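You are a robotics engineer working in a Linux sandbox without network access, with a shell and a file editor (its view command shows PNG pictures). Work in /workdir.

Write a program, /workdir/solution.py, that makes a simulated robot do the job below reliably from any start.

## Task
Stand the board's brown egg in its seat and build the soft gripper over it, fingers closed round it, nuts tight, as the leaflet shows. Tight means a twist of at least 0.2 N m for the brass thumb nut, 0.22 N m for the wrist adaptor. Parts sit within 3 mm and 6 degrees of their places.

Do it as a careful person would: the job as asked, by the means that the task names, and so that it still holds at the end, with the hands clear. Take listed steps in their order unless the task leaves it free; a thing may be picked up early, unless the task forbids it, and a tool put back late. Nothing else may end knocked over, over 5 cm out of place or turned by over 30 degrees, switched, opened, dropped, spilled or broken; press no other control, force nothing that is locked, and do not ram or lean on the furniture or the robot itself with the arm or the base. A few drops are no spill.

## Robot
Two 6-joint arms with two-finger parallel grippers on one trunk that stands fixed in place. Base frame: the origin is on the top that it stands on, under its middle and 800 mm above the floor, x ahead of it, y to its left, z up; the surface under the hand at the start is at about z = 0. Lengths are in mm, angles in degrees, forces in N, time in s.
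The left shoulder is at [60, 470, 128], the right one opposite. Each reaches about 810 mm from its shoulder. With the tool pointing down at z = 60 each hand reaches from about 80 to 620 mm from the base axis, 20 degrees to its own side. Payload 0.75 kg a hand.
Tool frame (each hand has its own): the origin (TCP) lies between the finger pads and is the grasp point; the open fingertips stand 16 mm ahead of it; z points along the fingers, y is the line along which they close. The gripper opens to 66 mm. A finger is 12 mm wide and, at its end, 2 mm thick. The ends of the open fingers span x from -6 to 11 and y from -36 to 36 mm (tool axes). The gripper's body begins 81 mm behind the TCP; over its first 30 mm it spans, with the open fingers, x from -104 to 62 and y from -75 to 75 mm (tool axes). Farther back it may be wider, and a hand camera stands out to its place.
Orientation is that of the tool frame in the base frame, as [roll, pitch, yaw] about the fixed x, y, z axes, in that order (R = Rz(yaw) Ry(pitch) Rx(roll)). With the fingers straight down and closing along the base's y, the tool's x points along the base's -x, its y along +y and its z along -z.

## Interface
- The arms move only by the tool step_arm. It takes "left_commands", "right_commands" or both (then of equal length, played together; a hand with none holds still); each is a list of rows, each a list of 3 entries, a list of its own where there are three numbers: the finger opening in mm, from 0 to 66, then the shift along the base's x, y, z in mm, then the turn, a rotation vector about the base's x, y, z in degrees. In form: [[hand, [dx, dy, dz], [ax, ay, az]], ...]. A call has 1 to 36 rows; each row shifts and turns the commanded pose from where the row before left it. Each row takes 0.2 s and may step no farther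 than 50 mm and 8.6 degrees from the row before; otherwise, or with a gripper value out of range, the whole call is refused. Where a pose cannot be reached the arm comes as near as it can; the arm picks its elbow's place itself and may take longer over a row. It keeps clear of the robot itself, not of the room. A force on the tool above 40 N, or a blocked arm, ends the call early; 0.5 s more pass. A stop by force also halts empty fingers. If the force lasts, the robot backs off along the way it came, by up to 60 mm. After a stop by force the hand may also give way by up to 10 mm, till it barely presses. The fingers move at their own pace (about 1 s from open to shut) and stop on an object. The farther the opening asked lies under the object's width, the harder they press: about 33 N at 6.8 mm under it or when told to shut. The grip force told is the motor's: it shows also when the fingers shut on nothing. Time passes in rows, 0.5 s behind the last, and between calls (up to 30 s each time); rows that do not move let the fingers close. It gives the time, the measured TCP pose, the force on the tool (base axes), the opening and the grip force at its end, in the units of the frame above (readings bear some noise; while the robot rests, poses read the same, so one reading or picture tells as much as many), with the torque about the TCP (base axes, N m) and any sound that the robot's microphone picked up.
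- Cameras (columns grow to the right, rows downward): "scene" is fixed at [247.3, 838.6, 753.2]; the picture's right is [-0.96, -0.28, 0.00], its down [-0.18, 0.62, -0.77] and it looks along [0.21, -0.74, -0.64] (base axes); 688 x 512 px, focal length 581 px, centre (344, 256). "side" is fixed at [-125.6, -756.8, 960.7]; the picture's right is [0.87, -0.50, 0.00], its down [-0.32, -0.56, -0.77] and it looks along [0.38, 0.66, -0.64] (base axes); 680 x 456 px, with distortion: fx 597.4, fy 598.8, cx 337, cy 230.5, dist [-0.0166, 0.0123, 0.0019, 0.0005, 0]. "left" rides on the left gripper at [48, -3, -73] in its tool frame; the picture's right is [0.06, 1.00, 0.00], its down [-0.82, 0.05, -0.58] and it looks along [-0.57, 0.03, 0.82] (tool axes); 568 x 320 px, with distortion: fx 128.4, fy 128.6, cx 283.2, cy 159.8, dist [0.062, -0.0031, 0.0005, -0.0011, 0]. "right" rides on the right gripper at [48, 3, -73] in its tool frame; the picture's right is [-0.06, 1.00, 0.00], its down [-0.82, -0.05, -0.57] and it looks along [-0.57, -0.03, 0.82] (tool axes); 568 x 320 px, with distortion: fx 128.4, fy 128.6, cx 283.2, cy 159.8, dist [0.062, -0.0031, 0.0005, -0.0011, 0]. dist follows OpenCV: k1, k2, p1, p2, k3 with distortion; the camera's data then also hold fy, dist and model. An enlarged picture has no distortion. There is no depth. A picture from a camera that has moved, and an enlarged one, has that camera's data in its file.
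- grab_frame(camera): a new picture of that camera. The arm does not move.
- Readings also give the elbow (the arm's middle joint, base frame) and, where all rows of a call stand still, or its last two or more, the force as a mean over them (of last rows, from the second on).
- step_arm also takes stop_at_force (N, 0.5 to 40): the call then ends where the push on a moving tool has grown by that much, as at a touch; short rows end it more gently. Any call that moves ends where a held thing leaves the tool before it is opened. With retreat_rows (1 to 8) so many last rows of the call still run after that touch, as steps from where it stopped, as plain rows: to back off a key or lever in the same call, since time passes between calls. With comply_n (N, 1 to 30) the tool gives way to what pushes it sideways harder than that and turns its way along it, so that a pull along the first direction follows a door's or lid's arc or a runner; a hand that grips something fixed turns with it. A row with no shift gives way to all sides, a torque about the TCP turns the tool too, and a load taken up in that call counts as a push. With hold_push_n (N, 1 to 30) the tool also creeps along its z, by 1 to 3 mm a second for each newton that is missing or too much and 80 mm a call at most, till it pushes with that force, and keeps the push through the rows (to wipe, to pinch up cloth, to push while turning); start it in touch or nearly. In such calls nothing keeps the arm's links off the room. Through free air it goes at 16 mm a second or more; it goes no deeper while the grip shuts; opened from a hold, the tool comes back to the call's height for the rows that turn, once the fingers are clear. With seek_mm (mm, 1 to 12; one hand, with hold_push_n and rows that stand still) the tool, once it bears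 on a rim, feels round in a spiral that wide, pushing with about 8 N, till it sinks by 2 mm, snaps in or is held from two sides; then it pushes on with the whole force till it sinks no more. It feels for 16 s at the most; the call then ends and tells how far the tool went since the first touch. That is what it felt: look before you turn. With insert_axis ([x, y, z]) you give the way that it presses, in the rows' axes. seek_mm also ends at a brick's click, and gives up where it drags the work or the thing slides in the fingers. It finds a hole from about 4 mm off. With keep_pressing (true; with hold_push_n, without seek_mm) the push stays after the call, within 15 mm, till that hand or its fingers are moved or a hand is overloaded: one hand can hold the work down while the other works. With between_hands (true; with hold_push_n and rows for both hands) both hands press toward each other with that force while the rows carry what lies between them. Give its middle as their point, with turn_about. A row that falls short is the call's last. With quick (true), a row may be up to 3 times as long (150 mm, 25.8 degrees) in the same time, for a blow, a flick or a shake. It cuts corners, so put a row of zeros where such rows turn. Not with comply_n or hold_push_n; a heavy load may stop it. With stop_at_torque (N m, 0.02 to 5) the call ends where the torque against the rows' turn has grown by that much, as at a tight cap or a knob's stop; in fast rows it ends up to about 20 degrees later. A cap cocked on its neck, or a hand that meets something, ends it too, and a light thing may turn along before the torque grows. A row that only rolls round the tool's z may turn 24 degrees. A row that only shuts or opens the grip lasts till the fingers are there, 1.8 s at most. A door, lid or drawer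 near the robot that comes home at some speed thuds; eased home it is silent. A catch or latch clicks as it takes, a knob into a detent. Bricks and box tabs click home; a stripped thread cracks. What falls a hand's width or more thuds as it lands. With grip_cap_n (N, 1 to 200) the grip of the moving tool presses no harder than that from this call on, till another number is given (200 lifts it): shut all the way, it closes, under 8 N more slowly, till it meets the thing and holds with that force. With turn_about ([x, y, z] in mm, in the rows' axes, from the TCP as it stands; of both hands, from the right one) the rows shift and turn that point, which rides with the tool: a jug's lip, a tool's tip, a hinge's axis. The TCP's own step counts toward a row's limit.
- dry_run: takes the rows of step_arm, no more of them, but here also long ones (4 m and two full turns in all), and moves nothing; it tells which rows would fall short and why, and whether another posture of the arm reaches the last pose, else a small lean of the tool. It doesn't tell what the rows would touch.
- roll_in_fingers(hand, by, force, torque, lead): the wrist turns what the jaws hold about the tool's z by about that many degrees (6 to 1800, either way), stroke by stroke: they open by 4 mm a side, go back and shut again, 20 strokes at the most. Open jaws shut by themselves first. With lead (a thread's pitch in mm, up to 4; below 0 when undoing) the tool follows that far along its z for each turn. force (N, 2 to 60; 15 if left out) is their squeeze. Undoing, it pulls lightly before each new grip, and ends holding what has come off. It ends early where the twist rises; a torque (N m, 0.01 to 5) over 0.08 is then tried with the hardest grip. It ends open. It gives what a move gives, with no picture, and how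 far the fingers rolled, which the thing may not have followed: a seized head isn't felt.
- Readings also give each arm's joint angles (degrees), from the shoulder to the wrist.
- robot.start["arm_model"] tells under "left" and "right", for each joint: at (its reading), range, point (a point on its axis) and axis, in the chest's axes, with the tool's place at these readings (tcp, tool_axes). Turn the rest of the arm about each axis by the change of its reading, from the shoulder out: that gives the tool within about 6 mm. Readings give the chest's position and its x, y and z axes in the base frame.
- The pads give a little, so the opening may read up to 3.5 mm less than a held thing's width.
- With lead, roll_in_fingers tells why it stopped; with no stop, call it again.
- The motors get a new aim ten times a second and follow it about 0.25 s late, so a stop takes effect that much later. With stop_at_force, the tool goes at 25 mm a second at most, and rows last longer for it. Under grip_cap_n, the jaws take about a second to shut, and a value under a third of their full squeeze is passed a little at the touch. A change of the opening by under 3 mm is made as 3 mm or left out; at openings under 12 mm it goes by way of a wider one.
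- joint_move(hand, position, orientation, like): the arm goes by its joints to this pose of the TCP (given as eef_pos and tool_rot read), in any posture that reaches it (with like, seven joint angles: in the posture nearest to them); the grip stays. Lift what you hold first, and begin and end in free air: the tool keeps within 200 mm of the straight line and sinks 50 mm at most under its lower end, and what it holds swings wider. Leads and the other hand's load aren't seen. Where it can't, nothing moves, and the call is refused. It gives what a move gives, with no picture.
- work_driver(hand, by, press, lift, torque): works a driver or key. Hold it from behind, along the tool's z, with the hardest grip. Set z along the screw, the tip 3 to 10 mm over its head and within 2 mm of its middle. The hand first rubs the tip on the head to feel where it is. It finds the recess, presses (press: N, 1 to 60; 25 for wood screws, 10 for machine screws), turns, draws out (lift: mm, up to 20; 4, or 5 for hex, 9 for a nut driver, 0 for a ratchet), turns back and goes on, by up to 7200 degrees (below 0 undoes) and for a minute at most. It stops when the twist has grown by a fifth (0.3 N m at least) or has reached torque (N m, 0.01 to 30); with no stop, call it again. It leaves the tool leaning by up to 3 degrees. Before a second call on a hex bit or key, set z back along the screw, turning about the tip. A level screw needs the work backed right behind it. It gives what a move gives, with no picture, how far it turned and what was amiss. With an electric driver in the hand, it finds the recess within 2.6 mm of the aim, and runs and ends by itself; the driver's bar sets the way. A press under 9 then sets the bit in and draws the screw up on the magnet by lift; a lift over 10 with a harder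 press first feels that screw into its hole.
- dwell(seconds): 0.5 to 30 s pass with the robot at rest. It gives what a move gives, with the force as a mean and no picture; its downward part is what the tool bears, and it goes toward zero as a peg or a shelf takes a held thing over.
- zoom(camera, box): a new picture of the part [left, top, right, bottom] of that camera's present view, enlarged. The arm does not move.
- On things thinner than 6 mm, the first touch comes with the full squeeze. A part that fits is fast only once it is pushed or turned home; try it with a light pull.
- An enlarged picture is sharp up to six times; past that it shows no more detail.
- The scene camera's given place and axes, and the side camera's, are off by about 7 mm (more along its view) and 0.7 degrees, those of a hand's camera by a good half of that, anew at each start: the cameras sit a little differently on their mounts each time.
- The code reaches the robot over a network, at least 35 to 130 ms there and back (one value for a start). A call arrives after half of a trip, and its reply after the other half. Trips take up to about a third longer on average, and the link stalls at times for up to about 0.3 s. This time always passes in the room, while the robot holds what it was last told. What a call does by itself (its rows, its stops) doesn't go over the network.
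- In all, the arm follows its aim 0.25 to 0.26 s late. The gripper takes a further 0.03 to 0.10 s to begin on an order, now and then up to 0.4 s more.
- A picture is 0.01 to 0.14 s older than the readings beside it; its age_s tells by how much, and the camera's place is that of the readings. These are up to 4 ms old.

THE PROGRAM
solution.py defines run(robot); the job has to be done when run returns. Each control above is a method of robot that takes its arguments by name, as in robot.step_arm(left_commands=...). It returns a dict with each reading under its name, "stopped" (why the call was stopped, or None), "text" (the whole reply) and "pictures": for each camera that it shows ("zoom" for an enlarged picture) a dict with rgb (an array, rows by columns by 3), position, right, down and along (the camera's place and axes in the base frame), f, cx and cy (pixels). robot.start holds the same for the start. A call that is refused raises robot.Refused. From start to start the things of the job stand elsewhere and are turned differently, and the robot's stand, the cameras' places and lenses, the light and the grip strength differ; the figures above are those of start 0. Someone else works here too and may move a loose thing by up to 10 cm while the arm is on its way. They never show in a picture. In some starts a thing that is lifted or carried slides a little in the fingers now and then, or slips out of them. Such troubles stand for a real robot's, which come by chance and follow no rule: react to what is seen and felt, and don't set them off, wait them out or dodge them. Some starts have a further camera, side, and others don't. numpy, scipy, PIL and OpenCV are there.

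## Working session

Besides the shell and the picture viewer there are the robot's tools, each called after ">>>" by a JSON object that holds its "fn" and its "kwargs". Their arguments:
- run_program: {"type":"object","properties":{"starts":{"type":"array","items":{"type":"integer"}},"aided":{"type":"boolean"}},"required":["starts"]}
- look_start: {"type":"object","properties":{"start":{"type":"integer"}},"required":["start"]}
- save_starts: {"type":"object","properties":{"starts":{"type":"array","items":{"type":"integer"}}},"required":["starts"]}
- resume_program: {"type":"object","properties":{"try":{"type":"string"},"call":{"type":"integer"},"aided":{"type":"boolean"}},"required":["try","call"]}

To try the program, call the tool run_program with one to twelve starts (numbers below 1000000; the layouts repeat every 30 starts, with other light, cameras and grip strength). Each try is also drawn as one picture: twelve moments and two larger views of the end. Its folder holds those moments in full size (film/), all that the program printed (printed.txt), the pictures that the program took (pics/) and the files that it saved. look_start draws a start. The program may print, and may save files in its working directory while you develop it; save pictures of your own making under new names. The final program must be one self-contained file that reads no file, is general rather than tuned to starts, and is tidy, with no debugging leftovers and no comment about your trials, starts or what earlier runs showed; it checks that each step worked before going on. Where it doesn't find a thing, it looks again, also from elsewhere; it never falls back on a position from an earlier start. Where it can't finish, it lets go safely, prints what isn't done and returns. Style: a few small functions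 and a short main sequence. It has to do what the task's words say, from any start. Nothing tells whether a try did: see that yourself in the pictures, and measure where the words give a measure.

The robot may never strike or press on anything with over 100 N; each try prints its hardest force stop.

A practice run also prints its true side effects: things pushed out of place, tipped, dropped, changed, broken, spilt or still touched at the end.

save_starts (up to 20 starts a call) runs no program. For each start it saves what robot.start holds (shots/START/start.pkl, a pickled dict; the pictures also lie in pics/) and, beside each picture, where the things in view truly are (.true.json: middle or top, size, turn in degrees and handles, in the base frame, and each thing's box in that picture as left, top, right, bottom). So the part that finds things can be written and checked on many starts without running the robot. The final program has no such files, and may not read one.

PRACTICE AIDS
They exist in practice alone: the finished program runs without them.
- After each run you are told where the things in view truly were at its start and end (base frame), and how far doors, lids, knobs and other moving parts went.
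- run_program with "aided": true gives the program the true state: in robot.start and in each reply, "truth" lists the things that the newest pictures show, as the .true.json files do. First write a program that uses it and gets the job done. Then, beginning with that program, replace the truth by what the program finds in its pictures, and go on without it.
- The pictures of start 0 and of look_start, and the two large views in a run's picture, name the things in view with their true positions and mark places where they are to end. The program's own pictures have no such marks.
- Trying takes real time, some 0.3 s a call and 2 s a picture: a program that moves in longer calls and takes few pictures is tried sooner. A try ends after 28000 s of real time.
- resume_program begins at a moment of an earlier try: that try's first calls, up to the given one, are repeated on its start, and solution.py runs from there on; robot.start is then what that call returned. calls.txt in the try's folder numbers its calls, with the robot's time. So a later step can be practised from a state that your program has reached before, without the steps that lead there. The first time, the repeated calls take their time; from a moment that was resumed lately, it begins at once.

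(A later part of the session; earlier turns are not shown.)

View /workdir/pics/m.png

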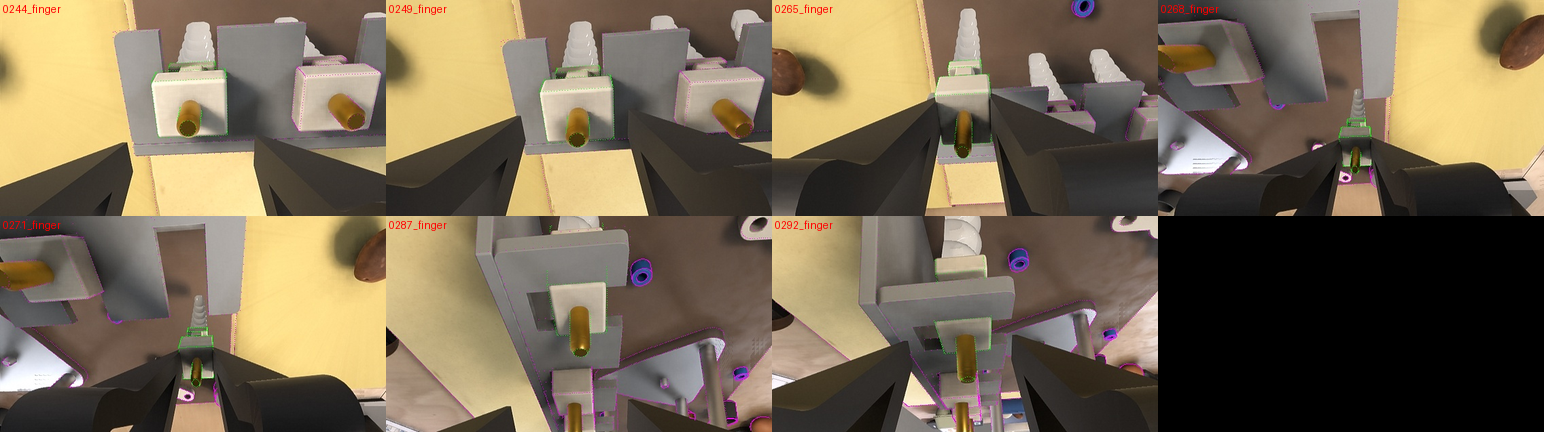

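```bash
cd /workdir; wc -l src/*.py; cat src/a_geometry.py src/e_arm.py
```

```text
   134 src/a_geometry.py
   237 src/b_shapes.py
   258 src/c_vision.py
    85 src/d_belief.py
   246 src/e_arm.py
    82 src/f_space.py
   253 src/g_cell.py
   189 src/h_parts.py
   434 src/i_handling.py
   126 src/j_job.py
  2044 total
"""Builds the soft gripper on its trial stand, round the board's egg.

Every thing is a small model of edges and convex solids. The models are fitted to the edges in the camera
pictures, and one Kalman filter keeps the places of the things together with the errors of arms and cameras.
Lengths are in mm, angles in degrees, and poses are 4 x 4 matrices, often stacked.
"""
from collections import namedtuple
from functools import lru_cache
from itertools import islice

import cv2
import numpy as np
from scipy.sparse.csgraph import dijkstra
from scipy.spatial import ConvexHull
from scipy.spatial.transform import Rotation

cv2.setNumThreads(1)
X, Y, Z = np.eye(3)
norm = np.linalg.norm


class Setback(Exception):
    """A step did not work out. It may be tried again."""


# ---------------------------------------------------------------------------------------------- geometry

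def unit(v):
    return v / np.maximum(norm(v, axis=-1, keepdims=True), 1e-12)


def angle(a, b):
    return np.degrees(np.arccos(np.clip((unit(a) * unit(b)).sum(-1), -1, 1)))


def frame(axes, at):
    T = np.zeros(np.broadcast_shapes(np.shape(axes)[:-2], np.shape(at)[:-1]) + (4, 4))
    T[..., :3, :3], T[..., :3, 3], T[..., 3, 3] = axes, at, 1
    return T


def pose(turn=(0, 0, 0), at=(0, 0, 0)):
    """The pose with this rotation vector and this origin."""
    axes = Rotation.from_rotvec(np.reshape(turn, (-1, 3)), degrees=True).as_matrix()
    return frame(axes.reshape(np.shape(turn) + (3,)), at)


def about(axis, degrees):
    return pose(np.multiply.outer(degrees, axis))


def along(axis, distance):
    return frame(np.eye(3), np.multiply.outer(distance, axis))


def inv(T):
    axes = T[..., :3, :3].swapaxes(-1, -2)
    return frame(axes, -(axes @ T[..., :3, 3:])[..., 0])


def move(T, points):
    if np.ndim(points) == 1:
        return T[..., :3, :3] @ points + T[..., :3, 3]
    return points @ T[..., :3, :3].swapaxes(-1, -2) + T[..., None, :3, 3]


def twist(T):
    """Origin and rotation vector of a pose, as six numbers."""
    turn = Rotation.from_matrix(T[..., :3, :3].reshape(-1, 3, 3)).as_rotvec(degrees=True)
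    return np.concatenate([T[..., :3, 3], turn.reshape(T.shape[:-2] + (3,))], -1)


def untwist(six):
    return pose(six[..., 3:], six[..., :3])


def adjoint(T):
    """Carries a small twist from the frame T to the frame that T is given in."""
    axes = T[:3, :3]
    return np.block([[axes, np.radians(np.cross(T[:3, 3], axes.T).T)], [np.zeros((3, 3)), axes]])


def swing(a, b):
    """The smallest turn that takes direction a to direction b."""
    return pose(unit(np.cross(a, b) + 1e-9 * X) * np.expand_dims(angle(a, b), -1))


def pivot(point, T):
    """The motion T, carried out about a point."""
    return pose(at=point) @ T @ pose(at=-np.asarray(point))


def spread(*sigmas):
    return np.diag(np.square(np.hstack(sigmas)).astype(float))


def combine(a, b):
    """All products of two stacks of poses."""
    return (a.reshape(-1, 1, 4, 4) @ b.reshape(1, -1, 4, 4)).reshape(-1, 4, 4)


def directions(count):
    """Up, down, and directions spread evenly between."""
    k = np.arange(count)
    return move(about(Z, 137.5 * k) @ about(Y, np.degrees(np.arccos(1 - 2 * k / (count - 1)))), Z)


def arc(radius, first=0, last=330, at=(0, 0), step=30):
    a = np.radians(np.linspace(first, last, int(np.ceil(abs(last - first) / step)) + 1))
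    return np.c_[np.cos(a), np.sin(a)] * radius + at


def turned(outline, degrees):
    return np.asarray(outline, float) @ about(Z, degrees)[:2, :2].T


def thrice(outline):
    return np.vstack([turned(outline, a) for a in (0, 120, 240)])


def rect(x0, x1, y0, y1):
    return np.array([[x0, y0], [x1, y0], [x1, y1], [x0, y1]], float)


def grid(area, step, z=0):
    """Points all over a rect."""
    xs, ys = (np.arange(a, b, step) for a, b in zip(area[0], area[2]))
    return np.stack(np.meshgrid(xs, ys, z, indexing='ij'), -1).reshape(-1, 3)


def within(area, points):
    return ((points[..., :2] > area[0]) & (points[..., :2] < area[2])).all(-1)


# -------------------------------------------------------------------------------------------------- arms

UPPER_ARM, FOREARM, WRIST, BEND = 305.9, 300.0, 199.8, 11.31
LOW, HIGH = np.array([-100, -95, 33, -168, 14, -168]), np.array([100, 66, 165, 168, 121, 168])
FRICTION = np.array([.22, .55, .45, .12, .15, .22])
STIFFNESS = np.array([.8, 2, 1.4, .5, .5, .3])
PLAY = np.array([.05, .06, .1, .12, .12, .15])
WIDEST = 66
HAND = Shape().block(rect(-22, 26, -76, 76), -100, -76).block(rect(-112, -30, -22, 22), -135, -90)
HAND = HAND.block(rect(24, 62, -10, 10), -100, -75).block(rect(-32, 32, -32, 32), -225, -100).done()
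LINK = Shape().block(rect(-34, 34, -34, 34), -25, 320).done()


def spin(axis, degrees):
    """Like about(), for the y or z axis, and quicker."""
    i, j = (2, 0) if axis is Y else (0, 1)
    T = np.tile(np.eye(4), np.shape(degrees) + (1, 1))
    T[..., i, i] = T[..., j, j] = np.cos(np.radians(degrees))
    T[..., j, i] = np.sin(np.radians(degrees))
    T[..., i, j] = -T[..., j, i]
    return T


def links(base, side, q):
    """The frames of upper arm, forearm and tool at the joint angles q."""
    q1, q2, q3, q4, q5, q6 = np.moveaxis(q, -1, 0)
    upper = base @ spin(Z, side * q1) @ spin(Y, q2 + BEND)
    fore = upper @ along(Z, UPPER_ARM) @ spin(Y, q3 - BEND)
    wrist = fore @ along(Z, FOREARM) @ spin(Z, side * q4) @ spin(Y, q5) @ spin(Z, side * q6)
    return upper, fore, wrist @ along(Z, WRIST)


def joint_angles(base, side, tool):
    """The joint angles for a pose of the tool, with the elbow up and the wrist bent forward."""
    tool = inv(base) @ tool
    x, y, z = np.moveaxis(move(tool, -WRIST * Z), -1, 0)
    cos = (x * x + y * y + z * z - UPPER_ARM ** 2 - FOREARM ** 2) / (2 * UPPER_ARM * FOREARM)
    elbow = np.arccos(np.clip(cos, -1, 1))
    lean = np.arctan2(np.hypot(x, y), z) - np.arctan2(FOREARM * np.sin(elbow), UPPER_ARM + FOREARM * np.cos(elbow))
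    waist, lean, elbow = np.degrees([np.arctan2(y, x), lean, elbow])
    R = spin(Y, -lean - elbow) @ spin(Z, -waist) @ tool
    roll, pitch, turn = np.degrees([np.arctan2(R[..., 1, 2], R[..., 0, 2]), np.arccos(R[..., 2, 2].clip(-1, 1)),
                                    np.arctan2(R[..., 2, 1], -R[..., 2, 0])])
    return np.stack([side * waist, lean - BEND, elbow + BEND, side * roll, pitch, side * turn], -1)


def steps_between(a, b):
    """The shifts and turns, in the base's axes, that lead from the poses a to the poses b."""
    return np.concatenate([b[..., :3, 3] - a[..., :3, 3], twist(b @ inv(a))[..., 3:]], -1)


def leeway(q):
    """How far the joints are from the ends of their useful range."""
    return np.minimum(q - LOW, HIGH - q).min(-1)


@lru_cache(64)
def hand_spheres(opening):
    """Spheres that cover the hand, as x, y, z and radius in the tool frame."""
    finger = [(x, y, z, 0) for z in (15.5, 11, 6, 0, -7, -15) for y in (.1 * (15.5 - z), 2 + .44 * (15.5 - z))
              for x in np.linspace(-.8 - .36 * (15.5 - z), 9 + .22 * (15.5 - z), 3 + (z < 8) + (z < -3))]
    finger += [(x, y, z, r) for y, z, r, xs in ((12, -24, 9, (-8, 1, 11)), (16, -37, 11, (-12, 1, 13)),
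                                                (20, -52, 16, (-14, 1, 16)), (22, -68, 18, (-7, 9))) for x in xs]
    fingers = [(x, side * (y + opening / 2), z, r) for x, y, z, r in finger for side in (1, -1)]
    rail = [(x, y, -89, 17) for x in (-8, 12) for y in np.linspace(-64, 64, 7)]
    cameras = [(52, 0, -85, 16), (32, 0, -95, 14), (-86, 0, -113, 32), (-50, 0, -106, 22)]
    return np.array(fingers + rail + cameras + [(0, 0, z, 40) for z in (-128, -165, -200)])


class Arm:
    """One arm: its motors' angles, and the errors that tell where its tool truly is."""

    def __init__(self, robot, name):
        self.robot, self.name, self.side = robot, name, 1 if name == 'right' else -1
        chest = frame(np.array(robot.start['chest axes']).T, robot.start['chest position'])
        self.shoulder = pose(at=move(chest, np.array(robot.start['arm_model'][name]['point'][1])))
        self.errors = np.zeros(18)  # the shoulder's twist, the joints' offsets, the joints' passing play
        self.parent, self.span, self.load = None, slice(0), None
        self.travel, self.opening, self.girth, self.q = 0, WIDEST, 0, np.zeros(6)
        self.read(robot.start)

    def read(self, reply):
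        axes = Rotation.from_euler('xyz', reply[self.name + '_tool_rot'], degrees=True).as_matrix()
        self.reading = frame(axes, reply[self.name + '_eef_pos'])
        before, self.q = self.q, joint_angles(self.shoulder, self.side, self.reading)
        self.travel += abs(self.q - before).sum()
        self.width = float(np.clip(reply[self.name + '_grip_width'], 0, WIDEST))
        self.force = np.array(reply[self.name + '_wrist_force'])
        self.torque = np.array(reply[self.name + '_wrist_torque'])
        wrists = self.tool(self.q + .01 * np.eye(7, 6, -1)) @ along(Z, -WRIST)
        torques = steps_between(wrists[0], wrists[1:]) / .01 @ np.r_[np.degrees(self.force) / 1000, self.torque]
        self.strain = -torques / STIFFNESS
        self.lag = np.clip(self.strain + .3 * np.tanh((self.q - before) / .3) * FRICTION, -FRICTION, FRICTION)

    def frames(self, q, errors=None):
        errors = self.errors if errors is None else errors
        return links(self.shoulder @ untwist(errors[..., :6]), self.side, q + errors[..., 6:12] + errors[..., 12:])

    def tool(self, q):
        return self.frames(q)[2]

    def joints(self, tool):
        base = self.shoulder @ untwist(self.errors[:6])
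        return joint_angles(base, self.side, tool) - self.errors[6:12] - self.errors[12:]

    def world(self):
        return self.tool(self.q)

    def slope(self):
        return twist(inv(self.world()) @ self.frames(self.q, self.errors + .01 * np.eye(18))[2]).T / .01

    def nudge(self, step):
        self.errors = self.errors + step

    def bodies(self):
        upper, fore, tool = self.frames(self.q)
        return [(jaws_shape(round(self.width)), tool), (HAND, tool), (LINK, fore), (LINK, upper)]

    def spheres(self, q, opening=None, laden=True):
        """Centres and radii of spheres that cover the arm and its load at each of the joint angles q."""
        _, fore, tool = self.frames(q)
        hand = hand_spheres(round(self.width if opening is None else opening))
        if laden and self.load is not None:
            hand = np.r_[hand, np.pad(move(self.load.local, self.load.shape.points), ((0, 0), (0, 1)))]
        centres = np.concatenate([move(tool, hand[:, :3]), move(fore, np.outer(range(0, 300, 50), Z))], -2)
        return centres, np.r_[hand[:, 3], [42] * 6]

    def play(self, steps, rest=0, wait=0, **options):
        """Runs rows of shift and turn, with still rows before and after. Tells why they were stopped, if at all."""
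        splits = 1 + (norm(steps.reshape(-1, 2, 3), axis=2) / (49, 25 if 'quick' in options else 8.5)).max(1).astype(int)
        steps = np.pad(np.repeat(steps / splits[:, None], splits, 0), ((wait, rest), (0, 0)))
        rows = [[float(self.opening), step[:3].tolist(), step[3:].tolist()] for step in steps]
        for first in range(0, len(rows), 36):
            reply = self.robot.step_arm(**{self.name + '_commands': rows[first:first + 36]}, **options)
            self.read(reply)
            if reply['stopped']:
                break
        return reply['stopped']

    def follow(self, path, lags, **options):
        """Runs through joint angles, a row each, aiming past them by the lags and by the sag under gravity."""
        _, fore, tool = links(self.shoulder, self.side, path[:, None] + .01 * np.eye(7, 6, -1))
        heights = .05 * fore[..., 2, 3] + .145 * move(tool, -96 * Z)[..., 2]
        aims = links(self.shoulder, self.side, path + lags + (heights[:, 1:] - heights[:, :1]) / .01 / STIFFNESS)[2]
        return self.play(steps_between(aims[:-1], aims[1:]), **options)

    def send(self, path, **options):
        """Runs along a path of joint angles, and pushes each joint through its friction."""
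        path, lags = np.r_[[self.q], path], [self.lag]
        for step in np.diff(path, axis=0):
            lags.append(np.clip(lags[-1] + step * FRICTION / .15, -FRICTION, FRICTION))
        return self.follow(path, lags, **options)

    def steer(self, path, **options):
        """Like send, for a tool that is held by something. It eases off the force that has built up."""
        path = np.r_[[self.q], path]
        return self.follow(path, np.r_[[self.strain], FRICTION * np.tanh(np.diff(path, axis=0) / .15)], **options)

    def set_jaws(self, opening, squeeze=None):
        self.opening = min(opening, WIDEST)
        self.play(np.zeros((0, 6)), rest=1, **({} if squeeze is None else {'grip_cap_n': squeeze}))

    def gripping(self):
        """Whether the jaws are still kept apart by what they closed on."""
        return self.width > .7 * self.girth - 3

    def push(self, axis, force, rest, **options):
        return self.play(np.zeros((0, 6)), rest, hold_push_n=force, insert_axis=axis.tolist(), **options)

    def press(self, axis, force):
        """Creeps along an axis till the tool pushes with this force and gets no farther."""
        for _ in range(6):
            before = self.world()
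            if self.push(axis, force, 6) or (self.world() - before)[:3, 3] @ axis < .4:
                break

    def feel(self, axis, force, width):
        """Feels round on a rim for the opening."""
        self.push(axis, force, 2, seek_mm=width)

    def bearing(self, axis):
        """The force with which the tool bears on something along an axis, beyond the joints' friction."""
        rates = self.joints(pose(at=axis) @ self.world()) - self.q
        return -self.force @ axis - 1000 * np.radians(abs(rates)) @ (FRICTION * STIFFNESS)

    def error(self, held, goal):
        return twist(inv(goal) @ self.world() @ held)

    def correct(self, held, goal, tolerance, **options):
        """One small step that brings a frame held by the tool near its goal, in spite of friction and scatter."""
        rng, probes = np.random.default_rng(0), self.tool(self.q + .01 * np.eye(6))
        error = self.error(held, goal) / tolerance
        effect = (twist(inv(goal) @ probes @ held) / tolerance - error) / .01
        forward = steps_between(self.world(), probes) / .01
        best, scatter = -error @ np.linalg.solve(effect, forward), rng.normal(size=(32, 1, 6))
        longest = max(3, norm(best[:3]))
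        lags = (self.lag + .3 * FRICTION * rng.normal(size=scatter.shape)).clip(-FRICTION, FRICTION)
        for size in (1.5, .7, .3):
            steps = best + size * rng.normal(size=(200, 6)) * (1, 1, 1, .2, .2, .2)
            steps[::2, 3:] = 0
            steps *= np.minimum(1, longest / norm(steps[:, :3], axis=1))[:, None]
            sizes = norm(steps.reshape(-1, 2, 3), axis=2)
            sizes = np.minimum(.8 * sizes, (.35, .27) + sizes * (.12, 0)).repeat(3, 1)
            pushes = (steps + sizes * scatter) @ np.linalg.inv(forward)
            moves = pushes + .8 * (lags - (lags + pushes).clip(-FRICTION, FRICTION))
            best = steps[np.hypot(.8, norm(error + moves @ effect, axis=2)).mean(0).argmin()]
        return self.play(best[None], **options)

    def settle(self, held, goal, tolerance, tries=10):
        """Brings a held frame within the tolerance of its goal. Tells whether it got there."""
        for _ in range(tries):
            if abs(self.error(held, goal) / tolerance).max() < 1:
                return True
            if self.correct(held, goal, tolerance):
                raise Setback(f'the {self.name} hand met something')
        return False

    def glide(self, held, start, goal, stride=12):
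        """Leads a held frame along a straight way, mending its course at every stride."""
        way = twist(inv(start) @ goal)
        count = int(max(norm(way[:3]) / stride, norm(way[3:]) / 5)) + 1
        for k in range(count):
            if self.correct(held, start @ untwist(way * (k + 1) / count), np.array([1, 1, 1, 1.5, 1.5, 1.5])):
                raise Setback(f'the {self.name} hand met something')

    def paced(self, waypoints, speed):
        """Joint angles through the waypoints, a row apart at this speed, starting and ending softly."""
        waypoints = np.r_[[self.q], np.reshape(waypoints, (-1, 6))]
        fine = np.concatenate([np.linspace(a, b, 12, endpoint=False) for a, b in zip(waypoints, waypoints[1:])]
                              + [waypoints[-1:]])
        tools = self.tool(fine)
        steps = twist(inv(tools[:-1]) @ tools[1:])
        rows = np.max([norm(steps[:, :3], axis=1) / (.2 * speed), norm(steps[:, 3:], axis=1) / min(6.5, speed / 12),
                       abs(np.diff(fine, axis=0)).max(1) / 12], axis=0)
        rows = np.r_[0, np.cumsum(rows + 1e-9)]
        count = int(np.ceil(rows[-1]))
        pace = np.r_[.4, np.ones(count - 1), .6] if count > 2 else np.ones(count)
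        marks = np.cumsum(pace) / pace.sum() * rows[-1]
        return np.stack([np.interp(marks, rows, column) for column in fine.T], 1)

    def line(self, goal):
        """Joint angles along a straight way of the tool."""
        here = self.world()
        return self.joints(here @ untwist(np.outer(np.linspace(.2, 1, 5), twist(inv(here) @ goal))))
```

```bash
cd /workdir; cat src/i_handling.py
```

```text
# ---------------------------------------------------------------------------------------------- handling

RACK_WAY = pose(at=np.array([(-46, 0, 3), (0, 0, 3), (0, 0, 0)]))
STEP = 7.5
BACKS = np.array([0, 8, 20, 35, 50, 75, 100, 130])


class Site(namedtuple('Site', 'base way')):
    """A place for a part, as the last of a way of poses in the frame of a thing."""

    def world(self):
        return self.base.world() @ self.way

    def axis(self):
        """The direction of the way's last stretch."""
        return unit(np.diff(self.world()[-2:, :3, 3], axis=0)[0])

    def tolerance(self):
        return np.r_[.4 + .8 * abs(self.axis() @ self.world()[-1, :3, :3]), 1.5, 1.5, 2]

    def matching(self, part):
        """The same site, turned as nearly like the part as its symmetry allows."""
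        offsets = twist(inv(self.world()[-1] @ part.kind.symmetry) @ part.world())
        return Site(self.base, self.way @ part.kind.symmetry[norm(offsets[:, 3:], axis=1).argmin()])

    def gap(self, part):
        return move(self.matching(part).world()[-1], part.shape.middle) - part.centre()

    def shortfall(self, part):
        return self.gap(part) @ self.axis()

    def misfit(self, part):
        """How far a part is from this place, in mm and in degrees."""
        offset = inv(self.matching(part).world()[-1]) @ part.world()
        return norm(self.gap(part)), angle(offset[:3, 2], Z) if part.kind.round else norm(twist(offset)[3:])

    def holds(self, part):
        """Whether a part has gone so far in that it stays."""
        aside = norm(np.cross(self.gap(part), self.axis()))
        return -9 < self.shortfall(part) < part.kind.caught and aside < 4 and self.misfit(part)[1] < 20


def backed(tools, distance):
    """Tool poses drawn back between the fingers' own line and straight up."""
    y, z = tools[..., :3, 1], tools[..., :3, 2]
    return frame(np.eye(3), np.multiply.outer(distance, unit(Z - y * y[..., 2:] - z))) @ tools


def standoffs(arm, tools, clearance, least):
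    """From how far back the tool poses are best approached, and at what cost."""
    backs, costs, tight = np.zeros(len(tools)), np.full(len(tools), np.inf), np.zeros(len(tools))
    left = np.arange(len(tools))
    for back in BACKS:
        q = arm.joints(backed(tools[left], back))
        left, q = left[leeway(q) > 1], q[leeway(q) > 1]
        room = clearance(q)
        tight[left] = np.maximum(tight[left], (2 + .1 * back) / (abs(room) + .5) + 8 / (leeway(q) + 2))
        free = (room > 15) & (back >= least)
        backs[left[free]], costs[left[free]] = back, tight[left[free]] + back / 100
        left = left[~free & (room > .3 + .03 * back)]
    return backs, costs


def reach(cell, arm, part, T, grips, opening, slack=0):
    """Standoffs and costs of these grips on the part if it lay at T, for each of its like turns."""
    tools = combine(T @ part.kind.symmetry, grips)
    found, usable = np.full((2, len(tools)), np.inf), tools[:, 2, 2] < .3
    clearance = cell.clearance(arm, opening, [part], [(part.shape, T)], laden=False)
    found[:, usable] = standoffs(arm, tools[usable], lambda q: clearance(q) + slack, 50)
    return found.reshape(2, -1, len(grips))


def way_costs(cell, arm, part, way, grips, opening, slack=0):
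    """The same costs for a part that is led along a way of poses, and taken or let go at the last."""
    costs = reach(cell, arm, part, way[-1], grips, opening, slack)[1]
    clearance = cell.clearance(arm, part.kind.width, [part], laden=False)
    for T in way[:-1]:
        tools = combine(T @ part.kind.symmetry, grips)[np.isfinite(costs).ravel()]
        costs[np.isfinite(costs)] += .5 * standoffs(arm, tools, lambda q: clearance(q) + slack, 0)[1]
    return costs


def rack_sites(cell, part):
    """The free slots of the rack, for a finger that faces either way."""
    others = [inv(cell.board.world()) @ other.world() for other in cell.parts if other is not part]
    return [Site(cell.board, RACK_WAY @ pose((0, 0, yaw), (x - yaw / 25, y, 122)))
            for x, y in RACK_SLOTS if all(norm(T[:3, 3] - (x, y, 122)) > 25 for T in others) for yaw in (0, 180)]


def board_sites(cell, part, turns):
    """Sites on free stretches of the board, for a part in any of these turns."""
    spots = move(cell.board.world(), grid(rect(-95, 130, -270, 280), 15, 9))
    others = np.vstack([move(t.world(), t.shape.points) for t in cell.things() if t is not part])
    room = norm(spots[:, None, :2] - others[others[:, 2] > BOARD_TOP + 3, :2], axis=2).min(1) - part.kind.size
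    room[cell.hidden(spots, spots.mean(0) + 9000 * Z, [part])] = -1
    turns = turns @ pose(at=-part.shape.middle)
    turns = along(Z, BOARD_TOP - move(turns, part.kind.shape.points)[..., 2].min(1)) @ turns
    worth, places = np.minimum(room, 60) - .03 * norm(spots - part.centre(), axis=1) - 99 * (room < 8), []
    while len(places) < len(turns) or len(places) < 5 * len(turns) and worth.max() > -30:
        best = spots[worth.argmax()]
        places += list(pose(at=best * (1, 1, 0)) @ turns)
        worth[norm(spots - best, axis=1) < 110] = -999
    return [Site(cell.board, inv(cell.board.world()) @ along(Z, [12, 0]) @ T) for T in places]


def resting_sites(cell, part):
    """Sites where a part would lie still, to be taken up anew."""
    if part.kind.shape is FINGER:
        return rack_sites(cell, part)
    lying = about(Z, np.arange(0, 360, 45)) @ about(Y, 90)
    return board_sites(cell, part, np.r_[pose()[None], lying] if part.kind.round else about(Z, np.arange(0, 120, 20)))


def way_in(cell, part, site):
    """The poses that lead to where a part is: along its slot or pin if it is in one, in its own frame."""
    for other in [site] + rack_sites(cell, part) * (part.kind.shape is FINGER):
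        way = other.world()[:, :3, 3]
        if norm(other.gap(part)) < min(norm(way[0] - way[-1]) + 15, 30):
            return inv(part.world()) @ pose(at=way - way[-1]) @ part.world()
    return pose()[None]


def plan(cell, part, site, detour):
    """The cost, the arm and grip to take a part with, and the site to take it to next."""
    kind = part.kind
    sites = [Site(part, way_in(cell, part, site)), site] + (resting_sites(cell, part) if detour else [])
    costs = np.array([[way_costs(cell, arm, part, other.world(), kind.grips, kind.ajar if other is site else kind.gape)
                       for arm in cell.arms] for other in sites])
    ends, own = costs.min(2), kind.costs + 2 * kind.grips[:, 2, 2] + 5 + 2 * cell.whim(2, len(kind.grips))
    hops = (ends[:, None] + ends + own).reshape(len(sites), len(sites), -1)
    total, after = dijkstra(hops.min(2), indices=1, return_predecessors=True)
    after = max(after[0], 1)
    side, k = divmod(hops[0, after].argmin(), len(kind.grips))
    return total[0], cell.arms[side], kind.symmetry[costs[0, side, :, k].argmin()] @ kind.grips[k], sites[after]


def easiest(cell, parts, site):
    """The part that is easiest to bring to a site, with its plan."""
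    for detour in (False, True):
        best = min([(*plan(cell, part, site, detour), part) for part in parts], key=lambda option: option[0])
        if best[0] < (np.inf if detour else 16):
            return best[1:]
    raise Setback(f'no hand gets at the {parts[0].kind.name}')


def approach(cell, part, arm, grip, fast=False):
    """Brings the open fingers round a part, at this pose of the tool in the part's frame. A loose part must show."""
    back = reach(cell, arm, part, part.world(), grip[None], part.kind.gape)[0, 0, 0] or 50
    arm.opening = part.kind.gape
    cell.go(arm, arm.joints(backed(part.world() @ grip, back)))
    stops = [back] + [stop for stop in (45, 18) if stop < back - 15] + [0]
    for stop, after in zip(stops, stops[1:]):
        view = cell.look(arm, part.centre(), part.kind.size + 14)
        if cell.observe(part, view, .53, NUDGED) is False and not fast:
            raise Setback(f'the {part.kind.name} is not where it was')
        arm.glide(inv(grip), *backed(part.world() @ grip, [stop, after]) @ inv(grip))
    return back


def pinch(part, arm, grip):
    arm.settle(inv(grip), part.world(), np.array([1, 1, 1, 2, 2, 2]), 5)
    arm.set_jaws(0, part.kind.squeeze)
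    arm.girth = part.kind.girth(grip)
    if not arm.gripping() or arm.width > arm.girth + 2:
        raise Setback(f'the fingers missed the {part.kind.name}')


def pick(cell, part, arm, grip):
    """Takes hold of a part. Tells how far to draw back with it."""
    part.sure = False
    back = approach(cell, part, arm, grip)
    pinch(part, arm, grip)
    cell.belief.adopt(part, arm)
    part.local[1, 3] -= move(part.local, move(grip, PINCH))[1]
    arm.load, part.sure = cell.belief.reset(part, part.drift(1)), True
    return back


def draw_out(cell, arm, site, back=40):
    """Takes the held part out of where it lies."""
    part = arm.load
    way = part.world() @ way_in(cell, part, site)[::-1]
    for start, goal in zip(way, way[1:]):
        arm.glide(part.local, start, goal, 8)
    arm.glide(pose(), arm.world(), backed(arm.world(), back), 20)
    check_load(cell, arm)


def check_load(cell, arm, view=None):
    """Sees how the held part lies in the fingers. Soft parts are squashed between them."""
    part, kind = arm.load, arm.load.kind
    if kind.soft:
        share = (arm.width + .3 + min(kind.squeeze / 33, 1)) / arm.girth
        part.shape = Squashed(kind.shape, part.local[1, :3], np.clip(share, .7, 1))
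    view = view or cell.snap(arm.camera, part.centre(), kind.size + 10)
    if not arm.gripping() or cell.observe(part, view, .5, (.2, 2, 5)) is False and part.sure:
        part.sure = False
        raise Setback(f'the {kind.name} has slipped')


def bring(cell, arm, site):
    """Carries the held part to the last stretch of a site's way. Gives the site, turned to suit the hand."""
    part, grip = arm.load, inv(arm.load.local)
    costs = way_costs(cell, arm, part, site.world(), grip[None], part.kind.ajar, slack=3)
    if np.isinf(costs.min()):
        raise Setback(f'the {part.kind.name} lies wrongly in the fingers')
    site = Site(site.base, site.way @ part.kind.symmetry[costs.argmin()])
    tool = site.world()[0] @ grip
    back = standoffs(arm, tool[None], cell.clearance(arm), 20 * (len(site.way) < 3))[0][0]
    back = back or 60 * (len(site.way) < 3)
    cell.go(arm, arm.joints(backed(tool, back)))
    for k in range(2):
        cell.bearings(cell.snap(arm.camera))
        watch(cell, arm, site)
        way = site.world() @ inv(part.local)
        way = np.r_[backed(way[0], [back, 15, 0] if len(way) < 3 else [back, 0]), way[1:-1]] @ part.local
        arm.glide(part.local, *way[k:k + 2])
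    return site


def watch(cell, arm, site, camera=None):
    """Looks at the held part and at the place that it is to go to. Tells whether that place was seen."""
    part = arm.load
    ends = np.array([part.centre(), move(site.world()[-1], part.shape.middle)])
    view = cell.snap(camera or arm.camera, ends.mean(0), norm(ends[0] - ends[1]) / 2 + part.kind.size + 8)
    if camera is None:
        check_load(cell, arm, view)
        return cell.review(view, site.base)
    return cell.review(view, site.base) and cell.observe(part, view, .62)


def let_go(cell, arm, part):
    """Opens the fingers, and draws them back without brushing the part."""
    tool = arm.world()
    roomy = cell.clearance(arm, part.kind.gape, [part])(arm.q) > 2
    arm.set_jaws(part.kind.gape if roomy else part.kind.ajar)
    arm.glide(pose(), tool, backed(tool, 6), 3.5)
    back = standoffs(arm, tool[None], cell.clearance(arm, without=[part]), 50)[0][0] or 60
    arm.glide(pose(), *backed(tool, [6, back]), 15)


def release(cell, arm, parent):
    """Leaves the held part on a thing."""
    part, arm.load = arm.load, None
    part.shape, part.sure = part.kind.shape, False
    cell.belief.adopt(part, parent)
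    cell.belief.jolt(part, 2)
    let_go(cell, arm, part)


def put_down(cell, arm, site):
    """Leaves the held part at a resting site."""
    part, site = arm.load, bring(cell, arm, site)
    goal = site.world()[-1]
    arm.glide(part.local, part.world(), pose(at=2 * Z) @ goal, 6)
    arm.settle(part.local, goal, np.array([1, 1, .7, 2, 2, 2]), 3)
    release(cell, arm, site.base)
    part.sure = len(site.way) == len(RACK_WAY)


def fetch(cell, part, site):
    """Brings a part to a site, with as many changes of grip as that needs. Gives the arm, and the site as turned."""
    if site.holds(part):
        arm, grip, *_ = easiest(cell, [part], site.matching(part))
        pick(cell, part, arm, grip)
        return arm, site.matching(part)
    for _ in range(4):
        arm, grip, stop, _ = easiest(cell, [part], site)
        draw_out(cell, arm, site, pick(cell, part, arm, grip))
        if stop is site:
            return arm, bring(cell, arm, site)
        put_down(cell, arm, stop)
        if not part.sure:
            confirm(cell, part)
    raise Setback(f'the {part.kind.name} does not come into a useful grip')


def unload(cell, arm, site):
    """Empties a hand after a setback. The part stays in its site if it is in, or else is put down."""
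    part = arm.load
    arm.set_jaws(0)
    if not arm.gripping():
        arm.load = None
        return strike_off(cell, part)
    if site.holds(part):
        return release(cell, arm, site.base)
    draw_out(cell, arm, site)
    as_held = board_sites(cell, part, about(Z, np.arange(0, 360, 45)) @ frame(part.world()[:3, :3], 0 * Z))
    for sites in (resting_sites(cell, part) * part.sure, as_held):
        costs = [way_costs(cell, arm, part, other.world(), inv(part.local)[None], part.kind.gape).min() + cell.whim()
                 for other in sites]
        if np.isfinite(costs).any():
            return put_down(cell, arm, sites[np.argmin(costs)])
    raise Setback(f'there is no room for the {part.kind.name}')


# ---------------------------------------------------------------------------------------------- fitting

def align(cell, arm, site, helpers=()):
    """Looks and corrects till the held part stands exactly before the last stretch of its way."""
    for k in range(3):
        if not watch(cell, arm, site):
            cell.bearings(cell.snap(arm.camera))
        for camera in helpers:
            watch(cell, arm, site, camera)
        if k and abs(arm.error(arm.load.local, site.world()[-2]) / site.tolerance()).max() < 1.3:
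            return
        arm.settle(arm.load.local, site.world()[-2], site.tolerance())


def enter(arm, site, depth=5.5):
    """Feeds the held part forward, keeping it on its line. Tells whether it got that deep."""
    start, axis, aim = site.world()[-2], site.axis(), 0
    for _ in range(12):
        sunk = (arm.load.world() - start)[:3, 3] @ axis
        if sunk > depth:
            return True
        aim = min(max(aim, sunk) + 1.5, sunk + np.clip((4 - arm.bearing(axis)) / 2, -1, 3.5))
        arm.correct(arm.load.local, pose(at=aim * axis) @ start, site.tolerance())
    return False


def insert(cell, arm, site, forces=(3,)):
    """Pushes the held part home along its way, feeling for the opening if it bears on a rim."""
    part = arm.load
    for _ in range(3):
        if not site.holds(part):
            align(cell, arm, site)
            if not enter(arm, site):
                arm.feel(site.axis(), 3, 3)
        for force in forces:
            arm.press(site.axis(), force + 2 * min(cell.mishaps, 3))
        arm.steer(arm.q[None])
        cell.belief.jolt(site.base)
        watch(cell, arm, site)
        if site.holds(part):
            return
        arm.glide(part.local, part.world(), site.world()[-2], 5)
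    raise Setback(f'the {part.kind.name} does not go home')


def nestle(cell, arm, site):
    """Stands the egg in its seat."""
    align(cell, arm, site)
    for share in (.4, .7, 1):
        arm.correct(arm.load.local, site.world()[0] @ along(Z, -10 * share), site.tolerance())
    arm.press(-Z, 2)


def slide(cell, arm, site):
    """Slides a finger into its slot. The stand gives way to a push, so only the pictures tell how it goes."""
    part = arm.load
    for height in (0, .8, -.8, 1.5, -1.5):
        if not site.holds(part):
            mouth = Site(site.base, site.way @ along(Z, height))
            align(cell, arm, mouth, cell.fixed)
            enter(arm, mouth, 7)
        left, stalls = site.shortfall(part), 0
        while stalls < 2:
            for stride in np.linspace(0, min(left + 1, 8), 3)[1:]:
                arm.steer(arm.line(site.world()[-1] @ along(X, left - stride) @ inv(part.local))[2::2])
            cell.belief.jolt(site.base, 3)
            for camera in cell.fixed + [None]:
                watch(cell, arm, site, camera)
            before, left = left, site.shortfall(part)
            if left < 1:
                return
            stalls += before - left < stride / 3
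        if left < 2.5:
            return
        arm.glide(part.local, part.world(), site.world()[-2], 5)
        cell.belief.jolt(site.base, 3)
    raise Setback('the finger does not go into its slot')


def best_stroke(cell, arm, part):
    """The best clockwise stroke of a hand round a threaded part: its worth, and the grips along it."""
    clearance, options = cell.clearance(arm, part.kind.gape, [part]), []
    for lean in (0, -10, 10, -17, 17, -24, 24, -32, 32, -40, 40):
        grip = pose((0, 180 - lean, 0), part.kind.waist * Z) @ pose(at=(not lean) * 2 * X - PINCH)
        grips = about(Z, -np.arange(0, 720, STEP)) @ grip
        q = arm.joints(part.world() @ grips)
        good = (leeway(q) > 3) & (clearance(q) > 3) & (abs(q - np.roll(q, 1, 0)).max(1) < 25)
        run = 0
        for k in range(len(q)):
            run = min(run + 1, 41) * good[k]
            options.append(((run - 1) / (1 + (lean / 17) ** 2), grips[k + 1 - run:k + 1]))
    return max(options, key=lambda option: option[0])


def wind(arm, held, axis, degrees, **options):
    """Turns a frame held by the hand clockwise about the z of another, and leads it onto that axis."""
    start = inv(axis) @ arm.world() @ held
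    shares = np.linspace(0, 1, round(degrees / STEP) + 1)[1:]
    off = np.r_[start[:2, 3], .3 + degrees / 330, twist(swing(Z, start[:3, 2]))[3:]]
    path = axis @ untwist(-np.outer(shares, off)) @ pivot(start[:3, 3], about(Z, -degrees * shares)) @ start
    return arm.steer(arm.joints(path @ inv(held)), **options)


def tighten(arm, axis, torque):
    """Turns on in small steps till the twist is high enough. Tells whether it got so."""
    for k in range(8):
        arm.send(arm.joints(axis @ about(Z, [-2]) @ inv(axis) @ arm.world()))
        if arm.torque[2] > torque or k > 1 and arm.torque[2] < .15:
            break
    return arm.torque[2] > torque


def screw(cell, part):
    """Runs a threaded part down to its place and tightens it."""
    cell.belief.reset(part, spread(.3, .3, 1.5, 1, 1, 0))
    (_, grips), arm = max([(best_stroke(cell, arm, part), arm) for arm in cell.arms], key=lambda o: o[0][0])
    stroke, home = STEP * (len(grips) - 1), inv(cell.board.world()) @ part.world()
    k = standoffs(arm, part.world() @ grips, cell.clearance(arm, part.kind.gape), 50)[1].argmin()
    approach(cell, part, arm, grips[k], fast=True)
    for _ in range(int(4500 / stroke)):
        arm.opening = part.kind.gape
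        arm.steer(arm.joints(part.world() @ grips[:k + 1:2][::-1]), wait=1, rest=1, quick=True)
        view = cell.snap(arm.camera, part.centre(), 50)
        cell.review(view)
        cell.observe(part, view, .55)
        pinch(part, arm, grips[0])
        axis = part.world()
        held, k = inv(arm.world()) @ axis, len(grips) - 1
        axis[:2, 3] += np.clip((cell.board.world() @ home - axis)[:2, 3] / 3, -1, 1)
        for share in np.array_split(range(k), k // 13 + 1):
            if wind(arm, held, axis, STEP * len(share), stop_at_torque=.12) and tighten(arm, axis, .33):
                return let_go(cell, arm, part)
        part.local = part.local @ along(Z, -1.1 * stroke / 360)
        cell.belief.loosen(part, spread(.1, .1, .4, .2, .2, 0))
        cell.belief.jolt(part.parent, .6)
    raise Setback(f'the {part.kind.name} does not get tight')
```

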